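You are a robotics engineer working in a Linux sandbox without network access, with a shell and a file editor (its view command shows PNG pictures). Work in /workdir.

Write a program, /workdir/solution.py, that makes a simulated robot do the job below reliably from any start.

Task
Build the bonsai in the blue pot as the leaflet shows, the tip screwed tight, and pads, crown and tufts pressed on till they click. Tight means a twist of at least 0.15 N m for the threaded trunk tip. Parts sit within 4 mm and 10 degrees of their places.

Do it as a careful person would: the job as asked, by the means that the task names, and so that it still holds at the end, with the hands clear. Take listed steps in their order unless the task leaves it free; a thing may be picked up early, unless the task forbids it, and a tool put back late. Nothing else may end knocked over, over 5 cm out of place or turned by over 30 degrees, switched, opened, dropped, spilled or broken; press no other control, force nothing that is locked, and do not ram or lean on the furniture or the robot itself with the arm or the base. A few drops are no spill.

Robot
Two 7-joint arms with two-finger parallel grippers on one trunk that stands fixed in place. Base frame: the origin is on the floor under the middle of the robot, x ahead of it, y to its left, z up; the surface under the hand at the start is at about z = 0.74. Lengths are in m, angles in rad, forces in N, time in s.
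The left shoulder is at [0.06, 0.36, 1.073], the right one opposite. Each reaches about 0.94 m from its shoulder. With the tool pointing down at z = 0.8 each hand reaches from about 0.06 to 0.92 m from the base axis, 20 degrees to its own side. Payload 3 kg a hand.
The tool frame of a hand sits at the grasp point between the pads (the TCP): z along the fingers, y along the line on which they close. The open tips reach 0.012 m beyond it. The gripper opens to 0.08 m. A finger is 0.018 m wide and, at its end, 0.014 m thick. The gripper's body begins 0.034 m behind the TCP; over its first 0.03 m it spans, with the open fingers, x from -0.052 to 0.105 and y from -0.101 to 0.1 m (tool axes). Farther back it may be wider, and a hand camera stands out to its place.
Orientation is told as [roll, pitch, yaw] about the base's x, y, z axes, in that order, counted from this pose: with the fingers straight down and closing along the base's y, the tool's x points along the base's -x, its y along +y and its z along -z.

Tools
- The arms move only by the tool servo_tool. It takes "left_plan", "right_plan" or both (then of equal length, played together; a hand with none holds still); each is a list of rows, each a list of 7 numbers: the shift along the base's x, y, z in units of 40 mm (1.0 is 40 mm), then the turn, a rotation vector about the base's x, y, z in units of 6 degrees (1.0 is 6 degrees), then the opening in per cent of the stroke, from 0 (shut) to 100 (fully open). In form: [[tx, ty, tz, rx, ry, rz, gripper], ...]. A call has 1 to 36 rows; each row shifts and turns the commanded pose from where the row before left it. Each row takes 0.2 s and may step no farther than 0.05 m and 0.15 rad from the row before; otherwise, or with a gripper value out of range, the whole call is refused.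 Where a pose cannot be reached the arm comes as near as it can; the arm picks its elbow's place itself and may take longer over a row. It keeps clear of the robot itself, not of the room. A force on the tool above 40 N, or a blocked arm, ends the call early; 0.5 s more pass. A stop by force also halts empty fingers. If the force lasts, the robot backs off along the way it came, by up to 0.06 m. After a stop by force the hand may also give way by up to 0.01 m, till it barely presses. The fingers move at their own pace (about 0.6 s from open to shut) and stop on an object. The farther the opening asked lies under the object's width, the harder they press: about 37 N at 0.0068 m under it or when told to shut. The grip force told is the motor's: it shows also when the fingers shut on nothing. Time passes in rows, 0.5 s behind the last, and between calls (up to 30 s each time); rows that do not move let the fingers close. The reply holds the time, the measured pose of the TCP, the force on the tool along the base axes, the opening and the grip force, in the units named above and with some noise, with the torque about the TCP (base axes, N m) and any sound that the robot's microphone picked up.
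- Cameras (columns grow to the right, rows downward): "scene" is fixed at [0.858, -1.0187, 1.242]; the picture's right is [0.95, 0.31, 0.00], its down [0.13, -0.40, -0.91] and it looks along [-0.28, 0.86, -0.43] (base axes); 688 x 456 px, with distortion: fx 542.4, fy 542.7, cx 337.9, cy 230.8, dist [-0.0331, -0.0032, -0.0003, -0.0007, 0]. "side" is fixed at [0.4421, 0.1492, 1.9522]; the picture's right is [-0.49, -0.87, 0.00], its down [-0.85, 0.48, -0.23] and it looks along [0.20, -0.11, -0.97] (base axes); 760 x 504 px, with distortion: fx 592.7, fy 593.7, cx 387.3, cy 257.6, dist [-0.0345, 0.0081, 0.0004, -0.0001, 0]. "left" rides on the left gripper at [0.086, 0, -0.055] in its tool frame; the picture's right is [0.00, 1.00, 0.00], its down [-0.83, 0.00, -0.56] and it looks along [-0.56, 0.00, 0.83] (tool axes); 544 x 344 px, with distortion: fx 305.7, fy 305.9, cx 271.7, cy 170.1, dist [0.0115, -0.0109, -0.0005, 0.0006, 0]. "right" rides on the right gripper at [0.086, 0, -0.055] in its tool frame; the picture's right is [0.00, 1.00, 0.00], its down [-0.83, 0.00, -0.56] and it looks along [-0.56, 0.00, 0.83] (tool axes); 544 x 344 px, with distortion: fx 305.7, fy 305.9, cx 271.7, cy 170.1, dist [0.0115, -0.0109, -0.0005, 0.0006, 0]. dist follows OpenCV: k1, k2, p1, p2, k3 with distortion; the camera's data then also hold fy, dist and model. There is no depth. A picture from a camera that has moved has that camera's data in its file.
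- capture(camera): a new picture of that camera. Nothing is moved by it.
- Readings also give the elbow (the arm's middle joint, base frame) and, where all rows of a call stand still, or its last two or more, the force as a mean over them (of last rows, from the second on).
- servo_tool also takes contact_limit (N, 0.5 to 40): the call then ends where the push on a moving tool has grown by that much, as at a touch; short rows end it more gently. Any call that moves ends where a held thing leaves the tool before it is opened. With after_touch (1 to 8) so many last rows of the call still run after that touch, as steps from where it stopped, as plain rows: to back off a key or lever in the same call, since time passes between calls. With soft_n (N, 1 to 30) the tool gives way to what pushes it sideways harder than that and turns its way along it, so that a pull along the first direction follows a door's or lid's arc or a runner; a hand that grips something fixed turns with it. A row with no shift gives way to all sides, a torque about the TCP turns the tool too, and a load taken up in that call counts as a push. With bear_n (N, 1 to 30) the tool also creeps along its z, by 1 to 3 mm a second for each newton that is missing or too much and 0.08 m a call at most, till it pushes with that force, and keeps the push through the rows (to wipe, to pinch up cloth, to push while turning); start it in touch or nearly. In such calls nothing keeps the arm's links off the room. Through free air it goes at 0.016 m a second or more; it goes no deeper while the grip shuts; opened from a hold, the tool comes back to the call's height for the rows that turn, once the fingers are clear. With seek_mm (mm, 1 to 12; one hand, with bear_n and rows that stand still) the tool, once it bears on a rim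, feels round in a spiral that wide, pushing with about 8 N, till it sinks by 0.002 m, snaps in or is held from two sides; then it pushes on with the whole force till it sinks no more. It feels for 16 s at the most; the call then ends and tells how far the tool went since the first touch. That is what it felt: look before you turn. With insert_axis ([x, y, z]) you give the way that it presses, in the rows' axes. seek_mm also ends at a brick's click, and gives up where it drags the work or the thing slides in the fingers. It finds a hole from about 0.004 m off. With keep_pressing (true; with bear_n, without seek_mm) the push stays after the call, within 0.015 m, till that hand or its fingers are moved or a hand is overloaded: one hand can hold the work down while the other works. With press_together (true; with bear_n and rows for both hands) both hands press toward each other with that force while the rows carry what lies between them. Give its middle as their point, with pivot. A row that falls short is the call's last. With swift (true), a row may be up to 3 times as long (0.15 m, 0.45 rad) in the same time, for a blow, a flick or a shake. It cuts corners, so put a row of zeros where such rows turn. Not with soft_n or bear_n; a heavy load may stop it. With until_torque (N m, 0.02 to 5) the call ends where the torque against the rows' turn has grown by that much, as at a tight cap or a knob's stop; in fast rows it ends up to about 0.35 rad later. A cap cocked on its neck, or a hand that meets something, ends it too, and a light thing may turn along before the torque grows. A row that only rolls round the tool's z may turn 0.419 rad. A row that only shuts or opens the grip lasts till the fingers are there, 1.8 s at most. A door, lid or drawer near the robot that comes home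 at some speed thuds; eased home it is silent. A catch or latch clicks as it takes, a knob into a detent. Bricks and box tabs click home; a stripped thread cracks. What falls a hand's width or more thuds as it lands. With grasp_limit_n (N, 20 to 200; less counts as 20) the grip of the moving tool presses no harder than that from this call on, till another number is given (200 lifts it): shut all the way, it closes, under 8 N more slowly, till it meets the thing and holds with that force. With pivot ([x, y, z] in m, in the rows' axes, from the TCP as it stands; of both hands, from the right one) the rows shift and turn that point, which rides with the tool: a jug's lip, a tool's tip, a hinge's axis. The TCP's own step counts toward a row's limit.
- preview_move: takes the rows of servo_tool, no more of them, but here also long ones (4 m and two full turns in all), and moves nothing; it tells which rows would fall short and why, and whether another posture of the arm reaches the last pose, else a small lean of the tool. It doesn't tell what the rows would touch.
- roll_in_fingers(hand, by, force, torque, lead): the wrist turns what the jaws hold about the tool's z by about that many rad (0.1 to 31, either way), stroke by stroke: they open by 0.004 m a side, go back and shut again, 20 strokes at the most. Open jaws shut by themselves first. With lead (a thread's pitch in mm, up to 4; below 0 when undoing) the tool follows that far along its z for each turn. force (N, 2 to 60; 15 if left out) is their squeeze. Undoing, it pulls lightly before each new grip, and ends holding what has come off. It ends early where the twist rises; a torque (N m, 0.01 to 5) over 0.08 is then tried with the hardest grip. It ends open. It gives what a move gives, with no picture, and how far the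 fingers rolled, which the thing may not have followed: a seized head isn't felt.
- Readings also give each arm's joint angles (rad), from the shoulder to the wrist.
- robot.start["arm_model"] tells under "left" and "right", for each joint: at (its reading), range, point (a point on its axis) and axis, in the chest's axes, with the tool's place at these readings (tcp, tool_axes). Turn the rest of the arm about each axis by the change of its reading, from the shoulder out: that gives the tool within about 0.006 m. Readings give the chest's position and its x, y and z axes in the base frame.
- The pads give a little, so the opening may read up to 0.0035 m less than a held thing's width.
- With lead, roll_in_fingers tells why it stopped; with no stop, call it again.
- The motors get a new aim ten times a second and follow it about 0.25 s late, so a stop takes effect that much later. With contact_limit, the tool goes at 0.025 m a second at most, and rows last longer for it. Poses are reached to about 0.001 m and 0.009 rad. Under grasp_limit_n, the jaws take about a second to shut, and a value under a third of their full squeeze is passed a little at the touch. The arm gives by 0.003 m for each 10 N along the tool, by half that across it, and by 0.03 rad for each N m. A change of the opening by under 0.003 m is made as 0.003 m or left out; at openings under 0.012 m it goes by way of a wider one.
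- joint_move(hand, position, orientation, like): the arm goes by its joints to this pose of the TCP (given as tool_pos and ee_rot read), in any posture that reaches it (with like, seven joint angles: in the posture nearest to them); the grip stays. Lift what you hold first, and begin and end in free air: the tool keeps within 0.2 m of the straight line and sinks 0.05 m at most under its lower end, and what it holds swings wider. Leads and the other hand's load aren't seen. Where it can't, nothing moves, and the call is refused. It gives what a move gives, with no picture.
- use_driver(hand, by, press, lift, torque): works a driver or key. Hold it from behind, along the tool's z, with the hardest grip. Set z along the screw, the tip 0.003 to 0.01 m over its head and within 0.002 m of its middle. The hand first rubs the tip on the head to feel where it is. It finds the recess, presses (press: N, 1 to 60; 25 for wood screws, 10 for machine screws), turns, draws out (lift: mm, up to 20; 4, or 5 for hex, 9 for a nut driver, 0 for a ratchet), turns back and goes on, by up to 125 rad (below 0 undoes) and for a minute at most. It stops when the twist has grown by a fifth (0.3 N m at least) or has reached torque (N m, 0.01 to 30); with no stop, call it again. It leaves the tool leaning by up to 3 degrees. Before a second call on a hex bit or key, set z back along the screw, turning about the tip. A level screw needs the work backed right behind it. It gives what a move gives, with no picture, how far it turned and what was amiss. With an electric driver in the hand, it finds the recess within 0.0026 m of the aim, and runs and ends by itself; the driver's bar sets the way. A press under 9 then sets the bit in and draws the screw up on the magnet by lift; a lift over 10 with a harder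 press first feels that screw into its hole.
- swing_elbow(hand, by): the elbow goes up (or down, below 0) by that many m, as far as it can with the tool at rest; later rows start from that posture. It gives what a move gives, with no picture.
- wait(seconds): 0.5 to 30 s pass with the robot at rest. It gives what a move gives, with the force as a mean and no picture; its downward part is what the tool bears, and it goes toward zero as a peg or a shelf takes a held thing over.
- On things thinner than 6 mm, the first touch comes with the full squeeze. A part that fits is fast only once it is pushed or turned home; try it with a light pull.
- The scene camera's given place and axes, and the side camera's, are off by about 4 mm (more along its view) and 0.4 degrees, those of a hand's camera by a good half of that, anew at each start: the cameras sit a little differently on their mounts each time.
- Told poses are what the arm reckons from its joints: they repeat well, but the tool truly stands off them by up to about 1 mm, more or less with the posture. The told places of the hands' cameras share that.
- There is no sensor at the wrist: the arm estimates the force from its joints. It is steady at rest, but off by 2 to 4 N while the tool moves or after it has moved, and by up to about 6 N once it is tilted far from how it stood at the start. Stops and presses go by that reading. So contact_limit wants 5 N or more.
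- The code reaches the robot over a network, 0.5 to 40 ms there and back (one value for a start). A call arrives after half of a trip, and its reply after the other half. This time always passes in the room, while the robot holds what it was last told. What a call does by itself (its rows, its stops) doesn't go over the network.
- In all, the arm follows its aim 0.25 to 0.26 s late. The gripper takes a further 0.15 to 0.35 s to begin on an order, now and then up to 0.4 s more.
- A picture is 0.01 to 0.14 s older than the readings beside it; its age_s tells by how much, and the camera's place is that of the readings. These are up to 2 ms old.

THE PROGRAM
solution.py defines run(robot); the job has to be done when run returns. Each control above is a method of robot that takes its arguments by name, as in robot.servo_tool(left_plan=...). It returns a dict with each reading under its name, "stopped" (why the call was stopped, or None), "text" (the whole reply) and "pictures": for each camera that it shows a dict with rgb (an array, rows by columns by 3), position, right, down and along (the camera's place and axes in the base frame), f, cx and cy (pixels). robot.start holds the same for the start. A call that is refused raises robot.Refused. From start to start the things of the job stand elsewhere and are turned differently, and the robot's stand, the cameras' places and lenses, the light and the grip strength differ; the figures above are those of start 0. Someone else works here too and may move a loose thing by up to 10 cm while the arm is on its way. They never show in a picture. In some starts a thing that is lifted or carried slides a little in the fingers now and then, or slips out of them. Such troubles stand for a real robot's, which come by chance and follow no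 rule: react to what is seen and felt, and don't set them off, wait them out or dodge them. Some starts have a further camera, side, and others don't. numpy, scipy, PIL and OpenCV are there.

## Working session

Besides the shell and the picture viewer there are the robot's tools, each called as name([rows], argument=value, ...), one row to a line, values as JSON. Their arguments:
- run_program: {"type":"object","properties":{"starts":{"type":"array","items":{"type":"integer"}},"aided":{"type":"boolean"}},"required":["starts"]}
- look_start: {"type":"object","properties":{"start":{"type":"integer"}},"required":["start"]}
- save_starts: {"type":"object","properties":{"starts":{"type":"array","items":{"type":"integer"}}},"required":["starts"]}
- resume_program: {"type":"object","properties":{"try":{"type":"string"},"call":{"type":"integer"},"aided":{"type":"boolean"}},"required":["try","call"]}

Start 0 reads:
t: 0.0
left_tool_pos: [0.6139, 0.1354, 1.0376]
left_ee_rot: [0.0, -0.002, 0.0]
left_force: [0.0, 0.0, 0.0]
left_moment: [0.0, 0.0, 0.0]
left_gripper_width: 0.08
left_finger_force: 0.1
left_joint angles: [0.307, 0.178, 0.082, 1.93, -0.017, 1.033, 0.396]
left_elbow: [0.188, 0.312, 1.369]
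right_tool_pos: [0.4852, -0.2991, 1.061]
right_ee_rot: [0.0, 0.0, 0.0]
right_force: [0.0, 0.0, 0.0]
right_moment: [0.0, 0.0, 0.0]
right_gripper_width: 0.08
right_finger_force: 0.0
right_joint angles: [0.056, -0.346, 0.082, 2.464, 0.033, 1.021, 0.115]
right_elbow: [0.0301, -0.3551, 1.3982]
chest position: [-0.0, 0.0, 1.073]
chest axes: [[1.0, -0.0002, 0.0], [0.0002, 1.0, 0.0], [0.0, 0.0, 1.0]]
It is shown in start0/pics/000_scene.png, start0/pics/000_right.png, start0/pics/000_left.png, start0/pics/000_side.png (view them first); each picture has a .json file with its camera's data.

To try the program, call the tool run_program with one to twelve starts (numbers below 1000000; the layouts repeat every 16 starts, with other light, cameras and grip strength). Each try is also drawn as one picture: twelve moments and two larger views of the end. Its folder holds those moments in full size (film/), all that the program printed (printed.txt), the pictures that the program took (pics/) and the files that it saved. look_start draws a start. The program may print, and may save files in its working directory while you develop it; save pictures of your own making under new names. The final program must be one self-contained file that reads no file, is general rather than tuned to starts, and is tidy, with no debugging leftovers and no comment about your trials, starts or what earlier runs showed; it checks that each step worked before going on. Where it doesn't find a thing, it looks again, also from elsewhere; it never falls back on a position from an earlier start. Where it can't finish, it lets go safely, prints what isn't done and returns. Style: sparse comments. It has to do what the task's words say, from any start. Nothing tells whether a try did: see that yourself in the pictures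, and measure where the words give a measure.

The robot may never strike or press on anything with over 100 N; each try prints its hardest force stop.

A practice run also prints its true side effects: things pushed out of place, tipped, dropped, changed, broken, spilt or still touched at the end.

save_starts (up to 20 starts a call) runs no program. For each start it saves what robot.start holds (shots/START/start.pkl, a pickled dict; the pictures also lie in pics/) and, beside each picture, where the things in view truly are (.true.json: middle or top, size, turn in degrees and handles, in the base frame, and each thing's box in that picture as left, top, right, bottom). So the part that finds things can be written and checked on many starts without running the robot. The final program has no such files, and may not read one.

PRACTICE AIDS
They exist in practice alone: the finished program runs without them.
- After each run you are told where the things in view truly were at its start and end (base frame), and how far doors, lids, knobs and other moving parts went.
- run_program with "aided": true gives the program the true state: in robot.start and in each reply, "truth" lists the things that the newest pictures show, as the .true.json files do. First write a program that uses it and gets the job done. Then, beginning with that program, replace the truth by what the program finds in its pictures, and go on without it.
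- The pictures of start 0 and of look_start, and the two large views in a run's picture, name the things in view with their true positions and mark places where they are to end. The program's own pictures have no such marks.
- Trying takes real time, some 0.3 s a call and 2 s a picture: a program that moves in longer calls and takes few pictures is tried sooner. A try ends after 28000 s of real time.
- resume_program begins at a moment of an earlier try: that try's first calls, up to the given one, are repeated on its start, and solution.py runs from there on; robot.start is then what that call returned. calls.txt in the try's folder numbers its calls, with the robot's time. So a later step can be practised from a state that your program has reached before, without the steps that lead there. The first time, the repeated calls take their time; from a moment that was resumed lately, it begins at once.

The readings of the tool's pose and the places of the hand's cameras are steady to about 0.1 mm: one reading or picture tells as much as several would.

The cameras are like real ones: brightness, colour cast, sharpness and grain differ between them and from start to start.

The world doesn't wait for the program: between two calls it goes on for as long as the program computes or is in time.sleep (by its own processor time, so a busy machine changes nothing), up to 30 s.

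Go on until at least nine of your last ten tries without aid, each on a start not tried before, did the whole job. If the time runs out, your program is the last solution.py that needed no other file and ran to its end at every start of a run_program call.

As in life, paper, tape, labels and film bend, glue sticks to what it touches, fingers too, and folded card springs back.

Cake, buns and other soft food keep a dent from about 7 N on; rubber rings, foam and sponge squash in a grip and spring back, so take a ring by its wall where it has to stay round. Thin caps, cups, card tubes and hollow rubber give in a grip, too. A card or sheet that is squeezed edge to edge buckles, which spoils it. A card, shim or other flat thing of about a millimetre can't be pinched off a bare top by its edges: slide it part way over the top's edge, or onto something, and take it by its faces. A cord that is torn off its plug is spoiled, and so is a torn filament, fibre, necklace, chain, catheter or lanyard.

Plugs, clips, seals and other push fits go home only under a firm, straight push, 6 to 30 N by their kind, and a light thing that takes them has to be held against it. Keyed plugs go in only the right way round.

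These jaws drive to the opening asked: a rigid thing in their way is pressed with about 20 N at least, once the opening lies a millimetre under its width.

```bash
cd /workdir; ls -laR . | head -50; cat start0/pics/*.json; nproc; free -g; python3 -c "import sys,cv2,scipy,numpy;print(sys.version,cv2.__version__,scipy.__version__,numpy.__version__)"; pip list 2>/dev/null
```

```text
.:
total 16
drwxr-xr-x  4 agent agent 4096 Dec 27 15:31 .
drwxr-xr-x 22 root  root  4096 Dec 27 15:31 ..
drwxr-xr-x  2 agent agent 4096 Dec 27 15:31 pics
drwxr-xr-x  3 agent agent 4096 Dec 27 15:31 start0

./pics:
total 8
drwxr-xr-x 2 agent agent 4096 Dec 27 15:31 .
drwxr-xr-x 4 agent agent 4096 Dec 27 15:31 ..

./start0:
total 12
drwxr-xr-x 3 agent agent 4096 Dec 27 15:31 .
drwxr-xr-x 4 agent agent 4096 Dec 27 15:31 ..
drwxr-xr-x 2 agent agent 4096 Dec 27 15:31 pics

./start0/pics:
total 1652
drwxr-xr-x 2 agent agent   4096 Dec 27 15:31 .
drwxr-xr-x 3 agent agent   4096 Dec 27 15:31 ..
-rw-r--r-- 1 agent agent    274 Jan  1  1970 000_left.json
-rw-r--r-- 1 agent agent 300581 Jan  1  1970 000_left.png
-rw-r--r-- 1 agent agent    275 Jan  1  1970 000_right.json
-rw-r--r-- 1 agent agent 294653 Jan  1  1970 000_right.png
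-rw-r--r-- 1 agent agent    277 Jan  1  1970 000_scene.json
-rw-r--r-- 1 agent agent 455462 Jan  1  1970 000_scene.png
-rw-r--r-- 1 agent agent    276 Jan  1  1970 000_side.json
-rw-r--r-- 1 agent agent 609830 Jan  1  1970 000_side.png
{"position": [0.5281, 0.1355, 1.0912], "right": [0.0015, 1.0, 0.0015], "down": [0.8255, -0.0021, 0.5643], "along": [0.5643, 0.0004, -0.8255], "f": 305.7, "cx": 271.7, "cy": 170.1, "fy": 305.9, "dist": [0.0115, -0.0109, -0.0005, 0.0006, 0], "model": "radial", "age_s": 0.055}{"position": [0.3994, -0.2989, 1.1166], "right": [0.0015, 1.0, 0.0021], "down": [0.8264, -0.0025, 0.5632], "along": [0.5632, 0.0008, -0.8264], "f": 305.7, "cx": 271.7, "cy": 170.1, "fy": 305.9, "dist": [0.0115, -0.0109, -0.0005, 0.0006, 0], "model": "radial", "age_s": 0.029}{"position": [0.858, -1.0187, 1.242], "right": [0.9495, 0.3139, 0.0], "down": [0.1335, -0.4038, -0.9051], "along": [-0.2841, 0.8593, -0.4253], "f": 542.4, "cx": 337.9, "cy": 230.8, "fy": 542.7, "dist": [-0.0331, -0.0032, -0.0003, -0.0007, 0], "model": "radial", "age_s": 0.114}{"position": [0.4421, 0.1492, 1.9522], "right": [-0.4934, -0.8698, 0.0], "down": [-0.8465, 0.4802, -0.23], "along": [0.2001, -0.1135, -0.9732], "f": 592.7, "cx": 387.3, "cy": 257.6, "fy": 593.7, "dist": [-0.0345, 0.0081, 0.0004, -0.0001, 0], "model": "radial", "age_s": 0.079}2
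               total        used        free      shared  buff/cache   available
Mem:               3           0           3           0           0           3
Swap:              0           0           0
3.13.15 (main, Aug  5 2026, 12:25:43) [GCC 15.3.0] 4.12.0 1.16.1 2.3.5
```

View /workdir/start0/pics/000_scene.png

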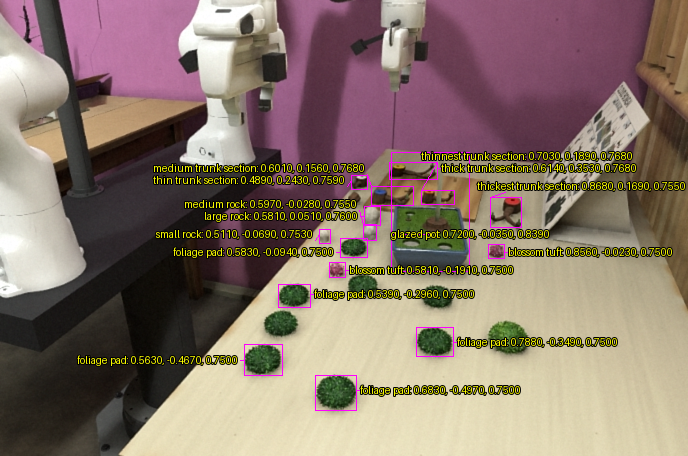

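View /workdir/start0/pics/000_side.png

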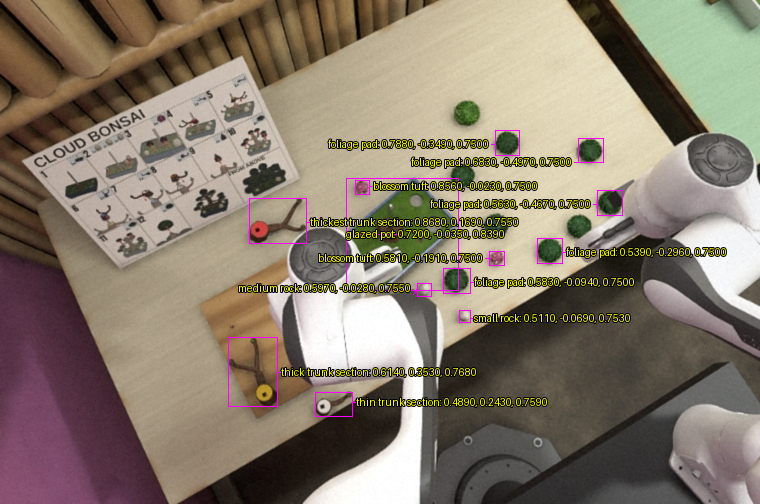

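View /workdir/start0/pics/000_left.png

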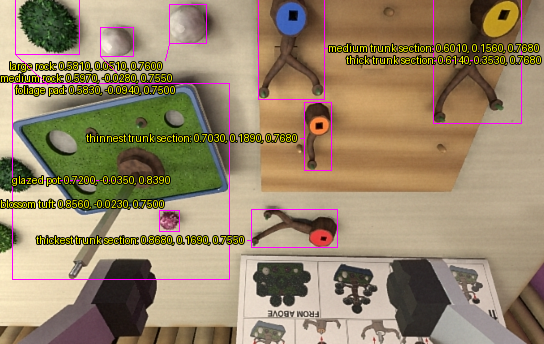

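View /workdir/start0/pics/000_right.png

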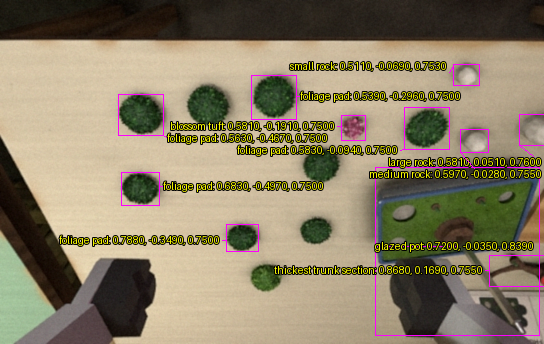

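save_starts(starts=[0,1,2,3,4,5,6,7,8,9,10,11,12,13,14,15])

```text
shots/0: start.pkl, pics/000_scene.true.json, pics/000_right.true.json, pics/000_left.true.json, pics/000_side.true.json
shots/1: start.pkl, pics/000_scene.true.json, pics/000_right.true.json, pics/000_left.true.json, pics/000_side.true.json
shots/2: start.pkl, pics/000_scene.true.json, pics/000_right.true.json, pics/000_left.true.json, pics/000_side.true.json
shots/3: start.pkl, pics/000_scene.true.json, pics/000_right.true.json, pics/000_left.true.json, pics/000_side.true.json
shots/4: start.pkl, pics/000_scene.true.json, pics/000_right.true.json, pics/000_left.true.json, pics/000_side.true.json
shots/5: start.pkl, pics/000_scene.true.json, pics/000_right.true.json, pics/000_left.true.json, pics/000_side.true.json
shots/6: start.pkl, pics/000_scene.true.json, pics/000_right.true.json, pics/000_left.true.json, pics/000_side.true.json
shots/7: start.pkl, pics/000_scene.true.json, pics/000_right.true.json, pics/000_left.true.json, pics/000_side.true.json
shots/8: start.pkl, pics/000_scene.true.json, pics/000_right.true.json, pics/000_left.true.json, pics/000_side.true.json
shots/9: start.pkl, pics/000_scene.true.json, pics/000_right.true.json, pics/000_left.true.json, pics/000_side.true.json
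shots/10: start.pkl, pics/000_scene.true.json, pics/000_right.true.json, pics/000_left.true.json, pics/000_side.true.json
shots/11: start.pkl, pics/000_scene.true.json, pics/000_right.true.json, pics/000_left.true.json, pics/000_side.true.json
shots/12: start.pkl, pics/000_scene.true.json, pics/000_right.true.json, pics/000_left.true.json, pics/000_side.true.json
shots/13: start.pkl, pics/000_scene.true.json, pics/000_right.true.json, pics/000_left.true.json, pics/000_side.true.json
shots/14: start.pkl, pics/000_scene.true.json, pics/000_right.true.json, pics/000_left.true.json, pics/000_side.true.json
shots/15: start.pkl, pics/000_scene.true.json, pics/000_right.true.json, pics/000_left.true.json, pics/000_side.true.json
```

```bash
cd /workdir; ls -la shots/0 shots/0/pics; cat shots/0/pics/000_side.true.json; echo; python3 -c "
import pickle
s=pickle.load(open('shots/0/start.pkl','rb'))
for k,v in s.items():
    if k=='pictures':
        for c,p in v.items(): print(c,{a:(b if a!='rgb' else b.shape) for a,b in p.items()})
    else: print(k,repr(v))
"
```

```text
shots/0:
total 3156
drwxr-xr-x  3 agent agent    4096 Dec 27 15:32 .
drwxr-xr-x 18 agent agent    4096 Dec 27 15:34 ..
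drwxr-xr-x  2 agent agent    4096 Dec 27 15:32 pics
-rw-r--r--  1 agent agent 3218558 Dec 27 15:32 start.pkl

shots/0/pics:
total 1644
drwxr-xr-x 2 agent agent   4096 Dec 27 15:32 .
drwxr-xr-x 3 agent agent   4096 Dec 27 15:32 ..
-rw-r--r-- 1 agent agent    274 Jan  1  1970 000_left.json
-rw-r--r-- 1 agent agent 294750 Jan  1  1970 000_left.png
-rw-r--r-- 1 agent agent   2581 Jan  1  1970 000_left.true.json
-rw-r--r-- 1 agent agent    275 Jan  1  1970 000_right.json
-rw-r--r-- 1 agent agent 288062 Jan  1  1970 000_right.png
-rw-r--r-- 1 agent agent   2649 Jan  1  1970 000_right.true.json
-rw-r--r-- 1 agent agent    277 Jan  1  1970 000_scene.json
-rw-r--r-- 1 agent agent 445666 Jan  1  1970 000_scene.png
-rw-r--r-- 1 agent agent   2798 Jan  1  1970 000_scene.true.json
-rw-r--r-- 1 agent agent    276 Jan  1  1970 000_side.json
-rw-r--r-- 1 agent agent 608465 Jan  1  1970 000_side.png
-rw-r--r-- 1 agent agent   2711 Jan  1  1970 000_side.true.json
{"time_s": 0.0, "things": [{"name": "glazed pot", "centre": [0.72, -0.035, 0.839], "size": [0.21, 0.14, 0.199], "yaw": -78.0, "tilt": 0, "foot_top_z": [0.74, 0.939], "box": [346, 178, 458, 290]}, {"name": "large rock", "centre": [0.581, 0.051, 0.76], "size": [0.036, 0.036, 0.04], "yaw": -60.0, "tilt": 0, "foot_top_z": [0.74, 0.78]}, {"name": "medium rock", "centre": [0.597, -0.028, 0.755], "size": [0.027, 0.028, 0.031], "yaw": 109.0, "tilt": 0, "foot_top_z": [0.74, 0.771], "box": [417, 283, 431, 296]}, {"name": "small rock", "centre": [0.511, -0.069, 0.753], "size": [0.023, 0.021, 0.026], "yaw": -135.0, "tilt": 0, "foot_top_z": [0.74, 0.766], "box": [459, 310, 470, 322]}, {"name": "thickest trunk section", "centre": [0.868, 0.169, 0.755], "size": [0.131, 0.07, 0.038], "yaw": 86.0, "tilt": 7, "foot_top_z": [0.728, 0.783], "box": [249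, 198, 306, 243]}, {"name": "thick trunk section", "centre": [0.614, 0.353, 0.768], "size": [0.132, 0.068, 0.038], "yaw": -4.0, "tilt": 0, "foot_top_z": [0.749, 0.786], "box": [228, 337, 277, 406]}, {"name": "medium trunk section", "centre": [0.601, 0.156, 0.768], "size": [0.069, 0.099, 0.038], "yaw": -91.0, "tilt": 0, "foot_top_z": [0.749, 0.787]}, {"name": "thin trunk section", "centre": [0.489, 0.243, 0.759], "size": [0.08, 0.033, 0.038], "yaw": 76.0, "tilt": 0, "foot_top_z": [0.74, 0.778], "box": [315, 392, 352, 416]}, {"name": "thinnest trunk section", "centre": [0.703, 0.189, 0.768], "size": [0.076, 0.031, 0.038], "yaw": 4.0, "tilt": 0, "foot_top_z": [0.749, 0.786]}, {"name": "blossom tuft", "centre": [0.856, -0.023, 0.75], "size": [0.027, 0.027, 0.02], "yaw": 152.0, "tilt": 0, "foot_top_z": [0.74, 0.76], "box": [355, 180, 369, 194]}, {"name": "blossom tuft", "centre": [0.581, -0.191, 0.75], "size": [0.027, 0.027, 0.02], "yaw": 3.0, "tilt": 0, "foot_top_z": [0.74, 0.76], "box": [489, 251, 504, 265]}, {"name": "foliage pad", "centre": [0.683, -0.497, 0.75], "size": [0.05, 0.05, 0.021], "yaw": 6.0, "tilt": 0, "foot_top_z": [0.74, 0.761], "box": [578, 138, 603, 162]}, {"name": "foliage pad", "centre": [0.539, -0.296, 0.75], "size": [0.05, 0.05, 0.021], "yaw": 144.0, "tilt": 0, "foot_top_z": [0.74, 0.761], "box": [537, 238, 562, 263]}, {"name": "foliage pad", "centre": [0.563, -0.467, 0.75], "size": [0.05, 0.05, 0.021], "yaw": 43.0, "tilt": 0, "foot_top_z": [0.74, 0.761], "box": [597, 190, 622, 215]}, {"name": "foliage pad", "centre": [0.583, -0.094, 0.75], "size": [0.05, 0.05, 0.021], "yaw": 0.0, "tilt": 0, "foot_top_z": [0.74, 0.761], "box": [443, 268, 470, 293]}, {"name": "foliage pad", "centre": [0.788, -0.349, 0.75], "size": [0.05, 0.05, 0.021], "yaw": 141.0, "tilt":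 0, "foot_top_z": [0.74, 0.761], "box": [495, 130, 519, 155]}]}
stopped None
text 't: 0.0\nleft_tool_pos: [0.6139, 0.1354, 1.0376]\nleft_ee_rot: [0.0, -0.002, 0.0]\nleft_force: [0.0, 0.0, 0.0]\nleft_moment: [0.0, 0.0, 0.0]\nleft_gripper_width: 0.08\nleft_finger_force: 0.1\nleft_joint angles: [0.307, 0.178, 0.082, 1.93, -0.017, 1.033, 0.396]\nleft_elbow: [0.188, 0.312, 1.369]\nright_tool_pos: [0.4852, -0.2991, 1.061]\nright_ee_rot: [0.0, 0.0, 0.0]\nright_force: [0.0, 0.0, 0.0]\nright_moment: [0.0, 0.0, 0.0]\nright_gripper_width: 0.08\nright_finger_force: 0.0\nright_joint angles: [0.056, -0.346, 0.082, 2.464, 0.033, 1.021, 0.115]\nright_elbow: [0.0301, -0.3551, 1.3982]\nchest position: [-0.0, 0.0, 1.073]\nchest axes: [[1.0, -0.0002, 0.0], [0.0002, 1.0, 0.0], [0.0, 0.0, 1.0]]'
t 0.0
left_tool_pos [0.6139, 0.1354, 1.0376]
left_ee_rot [0.0, -0.002, 0.0]
left_force [0.0, 0.0, 0.0]
left_moment [0.0, 0.0, 0.0]
left_gripper_width 0.08
left_finger_force 0.1
left_joint angles [0.307, 0.178, 0.082, 1.93, -0.017, 1.033, 0.396]
left_elbow [0.188, 0.312, 1.369]
right_tool_pos [0.4852, -0.2991, 1.061]
right_ee_rot [0.0, 0.0, 0.0]
right_force [0.0, 0.0, 0.0]
right_moment [0.0, 0.0, 0.0]
right_gripper_width 0.08
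right_finger_force 0.0
right_joint angles [0.056, -0.346, 0.082, 2.464, 0.033, 1.021, 0.115]
right_elbow [0.0301, -0.3551, 1.3982]
chest position [-0.0, 0.0, 1.073]
chest axes [[1.0, -0.0002, 0.0], [0.0002, 1.0, 0.0], [0.0, 0.0, 1.0]]
scene {'position': array([ 0.858 , -1.0187,  1.242 ]), 'right': array([0.9495, 0.3139, 0.    ]), 'down': array([ 0.1335, -0.4038, -0.9051]), 'along': array([-0.2841,  0.8593, -0.4253]), 'f': 542.4, 'cx': 337.9, 'cy': 230.8, 'fy': 542.7, 'dist': array([-0.0331, -0.0032, -0.0003, -0.0007,  0.    ]), 'model': 'radial', 'age_s': 0.114, 'rgb': (456, 688, 3)}
right {'position': array([ 0.3994, -0.2989,  1.1166]), 'right': array([0.0015, 1.    , 0.0021]), 'down': array([ 0.8264, -0.0025,  0.5632]), 'along': array([ 5.632e-01,  8.000e-04, -8.264e-01]), 'f': 305.7, 'cx': 271.7, 'cy': 170.1, 'fy': 305.9, 'dist': array([ 0.0115, -0.0109, -0.0005,  0.0006,  0.    ]), 'model': 'radial', 'age_s': 0.029, 'rgb': (344, 544, 3)}
left {'position': array([0.5281, 0.1355, 1.0912]), 'right': array([0.0015, 1.    , 0.0015]), 'down': array([ 0.8255, -0.0021,  0.5643]), 'along': array([ 5.643e-01,  4.000e-04, -8.255e-01]), 'f': 305.7, 'cx': 271.7, 'cy': 170.1, 'fy': 305.9, 'dist': array([ 0.0115, -0.0109, -0.0005,  0.0006,  0.    ]), 'model': 'radial', 'age_s': 0.055, 'rgb': (344, 544, 3)}
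side {'position': array([0.4421, 0.1492, 1.9522]), 'right': array([-0.4934, -0.8698,  0.    ]), 'down': array([-0.8465,  0.4802, -0.23  ]), 'along': array([ 0.2001, -0.1135, -0.9732]), 'f': 592.7, 'cx': 387.3, 'cy': 257.6, 'fy': 593.7, 'dist': array([-0.0345,  0.0081,  0.0004, -0.0001,  0.    ]), 'model': 'radial', 'age_s': 0.079, 'rgb': (504, 760, 3)}
arm_model {'left': {'at': [0.30683, 0.17785, 0.08238, 1.92964, -0.0171, 1.03341, 0.39671], 'range': [[-2.86234, 2.86234], [-1.72788, 1.72788], [-2.86234, 2.86234], [0.10472, 3.03687], [-2.86234, 2.86234], [-0.57596, 3.12414], [-3.64774, 2.07694]], 'point': [[0.06, 0.36, 0.0], [0.06, 0.36, 0.0], [0.1133, 0.3431, 0.311], [0.1884, 0.3122, 0.2965], [0.5323, 0.1698, 0.1713], [0.5323, 0.1698, 0.1713], [0.6137, 0.1357, 0.0645]], 'axis': [[0.0, 0.0, -1.0], [0.302, 0.9533, 0.0], [-0.1686, 0.0534, -0.9842], [0.3781, 0.9257, -0.0145], [-0.7931, 0.332, 0.5106], [0.3862, 0.9224, 0.0002], [-0.0014, 0.0004, 1.0]], 'slides': [False, False, False, False, False, False, False], 'tcp': [0.6138, 0.1357, -0.0355], 'tool_axes': [[-1.0, -0.0001, -0.0014], [-0.0001, 1.0, -0.0004], [0.0014, -0.0004, -1.0]]}, 'right': {'at': [0.05568, -0.34523, 0.08203, 2.46458, 0.03246, 1.02137, 0.11589], 'range': [[-2.86234, 2.86234], [-1.72788, 1.72788], [-2.86234, 2.86234], [0.10472, 3.03687], [-2.86234, 2.86234], [-0.57596, 3.12414], [-3.64774, 2.07694]], 'point': [[0.06, -0.36, 0.0], [0.06, -0.36, 0.0], [-0.0468, -0.366, 0.2974], [0.0301, -0.3549, 0.3252], [0.3979, -0.3094, 0.195], [0.3979, -0.3094, 0.195], [0.4853, -0.2992, 0.088]], 'axis': [[0.0, 0.0, 1.0], [-0.0557, 0.9984, 0.0], [-0.3379, -0.0189, 0.941], [-0.1325, 0.9908, -0.0277], [0.8471, 0.0987, -0.5222], [-0.1157, 0.9933, 0.0], [0.0001, 0.0, -1.0]], 'slides': [False, False, False, False, False, False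, False], 'tcp': [0.4853, -0.2992, -0.012], 'tool_axes': [[-1.0, 0.0, -0.0001], [0.0, 1.0, 0.0], [0.0001, 0.0, -1.0]]}}
```

```bash
cd /workdir; mkdir -p tmp; python3 -c "
import pickle,numpy as np,cv2
for part in range(4):
  rows=[]
  for s in range(part*4,part*4+4):
    st=pickle.load(open(f'shots/{s}/start.pkl','rb'))
    ims=[]
    for c in ['scene','side','left','right']:
        if c in st['pictures']:
            im=st['pictures'][c]['rgb']
            ims.append(cv2.resize(im,(500,330),interpolation=cv2.INTER_AREA))
        else: ims.append(np.zeros((330,500,3),np.uint8))
    print(s,st['left_tool_pos'],st['right_tool_pos'],st['left_ee_rot'],st['right_ee_rot'],st['chest position'],[(c,p['rgb'].shape,p['f'],np.round(p['position'],2).tolist()) for c,p in st['pictures'].items()])
    rows.append(np.hstack(ims))
  cv2.imwrite(f'tmp/ov{part}.png',np.vstack(rows)[:,:,::-1])
"
```

```text
0 [0.6139, 0.1354, 1.0376] [0.4852, -0.2991, 1.061] [0.0, -0.002, 0.0] [0.0, 0.0, 0.0] [-0.0, 0.0, 1.073] [('scene', (456, 688, 3), 542.4, [0.86, -1.02, 1.24]), ('right', (344, 544, 3), 305.7, [0.4, -0.3, 1.12]), ('left', (344, 544, 3), 305.7, [0.53, 0.14, 1.09]), ('side', (504, 760, 3), 592.7, [0.44, 0.15, 1.95])]
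1 [0.4089, 0.0386, 1.0885] [0.4172, -0.3757, 1.0319] [-0.002, 0.0, 0.0] [0.0, 0.0, 0.0] [-0.0, -0.0001, 1.0731] [('scene', (456, 688, 3), 594.1, [-0.06, -1.07, 1.11]), ('right', (344, 544, 3), 305.7, [0.33, -0.38, 1.09]), ('left', (344, 544, 3), 305.7, [0.32, 0.04, 1.14]), ('side', (504, 760, 3), 590.9, [0.77, 0.01, 1.94])]
2 [0.5218, 0.0985, 1.063] [0.4021, -0.3305, 1.0677] [0.0, 0.0, 0.0] [0.0, 0.0, 0.0] [-0.0002, 0.0001, 1.0729] [('scene', (456, 688, 3), 552.0, [-0.01, -0.83, 1.2]), ('right', (344, 544, 3), 305.7, [0.32, -0.33, 1.12]), ('left', (344, 544, 3), 305.7, [0.44, 0.1, 1.12]), ('side', (504, 760, 3), 547.0, [0.28, 0.17, 1.88])]
3 [0.5922, 0.1988, 1.0506] [0.5212, -0.2344, 1.0929] [0.0, 0.0, 0.0] [0.0, 0.002, -0.002] [-0.0001, 0.0001, 1.073] [('scene', (456, 688, 3), 594.1, [0.25, -1.22, 1.28]), ('right', (344, 544, 3), 305.7, [0.44, -0.23, 1.15]), ('left', (344, 544, 3), 305.7, [0.51, 0.2, 1.1]), ('side', (504, 760, 3), 544.1, [0.76, -0.04, 1.93])]
4 [0.4799, 0.1922, 1.0757] [0.527, -0.1328, 1.0227] [0.0, 0.0, 0.0] [-0.002, -0.002, 0.0] [-0.0001, 0.0, 1.0729] [('scene', (456, 688, 3), 594.1, [0.13, -1.17, 1.32]), ('right', (344, 544, 3), 305.7, [0.44, -0.13, 1.08]), ('left', (344, 544, 3), 305.7, [0.39, 0.19, 1.13]), ('side', (504, 760, 3), 411.6, [0.81, 0.28, 1.92])]
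5 [0.4808, 0.0644, 1.0427] [0.4301, -0.3559, 1.0865] [0.0, 0.0, -0.001] [0.0, 0.0, 0.0] [0.0001, -0.0001, 1.073] [('scene', (456, 688, 3), 594.1, [0.12, -1.25, 1.44]), ('right', (344, 544, 3), 305.7, [0.34, -0.36, 1.14]), ('left', (344, 544, 3), 305.7, [0.4, 0.06, 1.1]), ('side', (504, 760, 3), 614.9, [0.89, -0.02, 1.85])]
6 [0.5657, 0.317, 1.0453] [0.5106, -0.1191, 1.0035] [0.0, 0.0, 0.0] [0.0, 0.0, 0.0] [0.0001, 0.0001, 1.0729] [('scene', (456, 688, 3), 500.7, [0.41, -0.83, 1.32]), ('right', (344, 544, 3), 305.7, [0.43, -0.12, 1.06]), ('left', (344, 544, 3), 305.7, [0.48, 0.32, 1.1]), ('side', (504, 760, 3), 656.7, [0.81, -0.18, 2.28])]
7 [0.6487, 0.195, 1.0686] [0.4919, -0.2099, 1.0505] [-0.004, 0.004, 0.007] [0.0, 0.0, 0.0] [-0.0001, 0.0001, 1.0728] [('scene', (456, 688, 3), 578.5, [0.15, -0.91, 1.16]), ('right', (344, 544, 3), 305.7, [0.41, -0.21, 1.11]), ('left', (344, 544, 3), 305.7, [0.56, 0.19, 1.12]), ('side', (504, 760, 3), 499.7, [0.26, -0.16, 1.95])]
8 [0.408, 0.0422, 1.0483] [0.4374, -0.3281, 1.0723] [0.0, 0.0, -0.002] [0.0, 0.0, 0.0] [-0.0, 0.0001, 1.0729] [('scene', (456, 688, 3), 594.1, [-0.01, -0.8, 1.25]), ('right', (344, 544, 3), 305.7, [0.35, -0.33, 1.13]), ('left', (344, 544, 3), 305.7, [0.32, 0.04, 1.1]), ('side', (504, 760, 3), 394.2, [0.54, -0.05, 1.95])]
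9 [0.4777, 0.082, 1.0478] [0.492, -0.2324, 1.0842] [0.0, 0.0, -0.002] [0.001, 0.0, -0.002] [-0.0001, -0.0001, 1.0731] [('scene', (456, 688, 3), 498.1, [0.91, -0.86, 1.31]), ('right', (344, 544, 3), 305.7, [0.41, -0.23, 1.14]), ('left', (344, 544, 3), 305.7, [0.39, 0.08, 1.1]), ('side', (504, 760, 3), 467.7, [0.34, 0.17, 1.89])]
10 [0.5488, 0.236, 1.0113] [0.5436, -0.2402, 1.0202] [0.0, -0.002, -0.002] [0.0, -0.002, -0.002] [-0.0, -0.0001, 1.073] [('scene', (456, 688, 3), 555.1, [0.1, -0.74, 1.17]), ('right', (344, 544, 3), 305.7, [0.46, -0.24, 1.08]), ('left', (344, 544, 3), 305.7, [0.46, 0.24, 1.07]), ('side', (504, 760, 3), 544.1, [0.82, 0.19, 1.86])]
11 [0.4777, 0.2314, 1.0203] [0.5653, -0.2458, 1.0356] [0.0, 0.0, 0.0] [0.0, 0.0, 0.0] [0.0, 0.0002, 1.073] [('scene', (456, 688, 3), 594.1, [0.08, -0.75, 1.2]), ('right', (344, 544, 3), 305.7, [0.48, -0.25, 1.09]), ('left', (344, 544, 3), 305.7, [0.39, 0.23, 1.07]), ('side', (504, 760, 3), 579.3, [0.8, 0.18, 1.92])]
12 [0.6204, 0.1777, 1.0544] [0.5974, -0.3639, 1.0827] [0.0, 0.0, 0.0] [0.0, 0.0, 0.002] [0.0002, 0.0001, 1.073] [('scene', (456, 688, 3), 540.9, [0.01, -0.85, 1.28]), ('right', (344, 544, 3), 305.7, [0.51, -0.36, 1.14]), ('left', (344, 544, 3), 305.7, [0.53, 0.18, 1.11]), ('side', (504, 760, 3), 555.7, [0.39, 0.07, 1.97])]
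13 [0.6312, 0.2576, 1.0688] [0.542, -0.2201, 1.0371] [0.0, 0.0, 0.0] [0.0, 0.0, -0.002] [0.0001, 0.0, 1.073] [('scene', (456, 688, 3), 594.1, [-0.03, -1.55, 1.49]), ('right', (344, 544, 3), 305.7, [0.46, -0.22, 1.09]), ('left', (344, 544, 3), 305.7, [0.55, 0.26, 1.12]), ('side', (504, 760, 3), 641.4, [0.82, -0.05, 2.29])]
14 [0.5961, 0.2122, 1.0991] [0.54, -0.1593, 1.058] [0.002, 0.001, -0.002] [0.0, 0.0, 0.0] [0.0, -0.0002, 1.073] [('scene', (456, 688, 3), 480.6, [0.63, -0.94, 1.32]), ('right', (344, 544, 3), 305.7, [0.45, -0.16, 1.11]), ('left', (344, 544, 3), 305.7, [0.51, 0.21, 1.15]), ('side', (504, 760, 3), 594.6, [0.04, 0.71, 1.59])]
15 [0.5295, 0.2616, 1.1024] [0.5143, -0.1709, 1.0731] [0.0, 0.0, 0.0] [0.0, 0.0, 0.0] [0.0, 0.0, 1.0731] [('scene', (456, 688, 3), 516.8, [0.07, -0.86, 1.25]), ('right', (344, 544, 3), 305.7, [0.43, -0.17, 1.13]), ('left', (344, 544, 3), 305.7, [0.44, 0.26, 1.16]), ('side', (504, 760, 3), 567.5, [0.95, -0.0, 1.92])]
```

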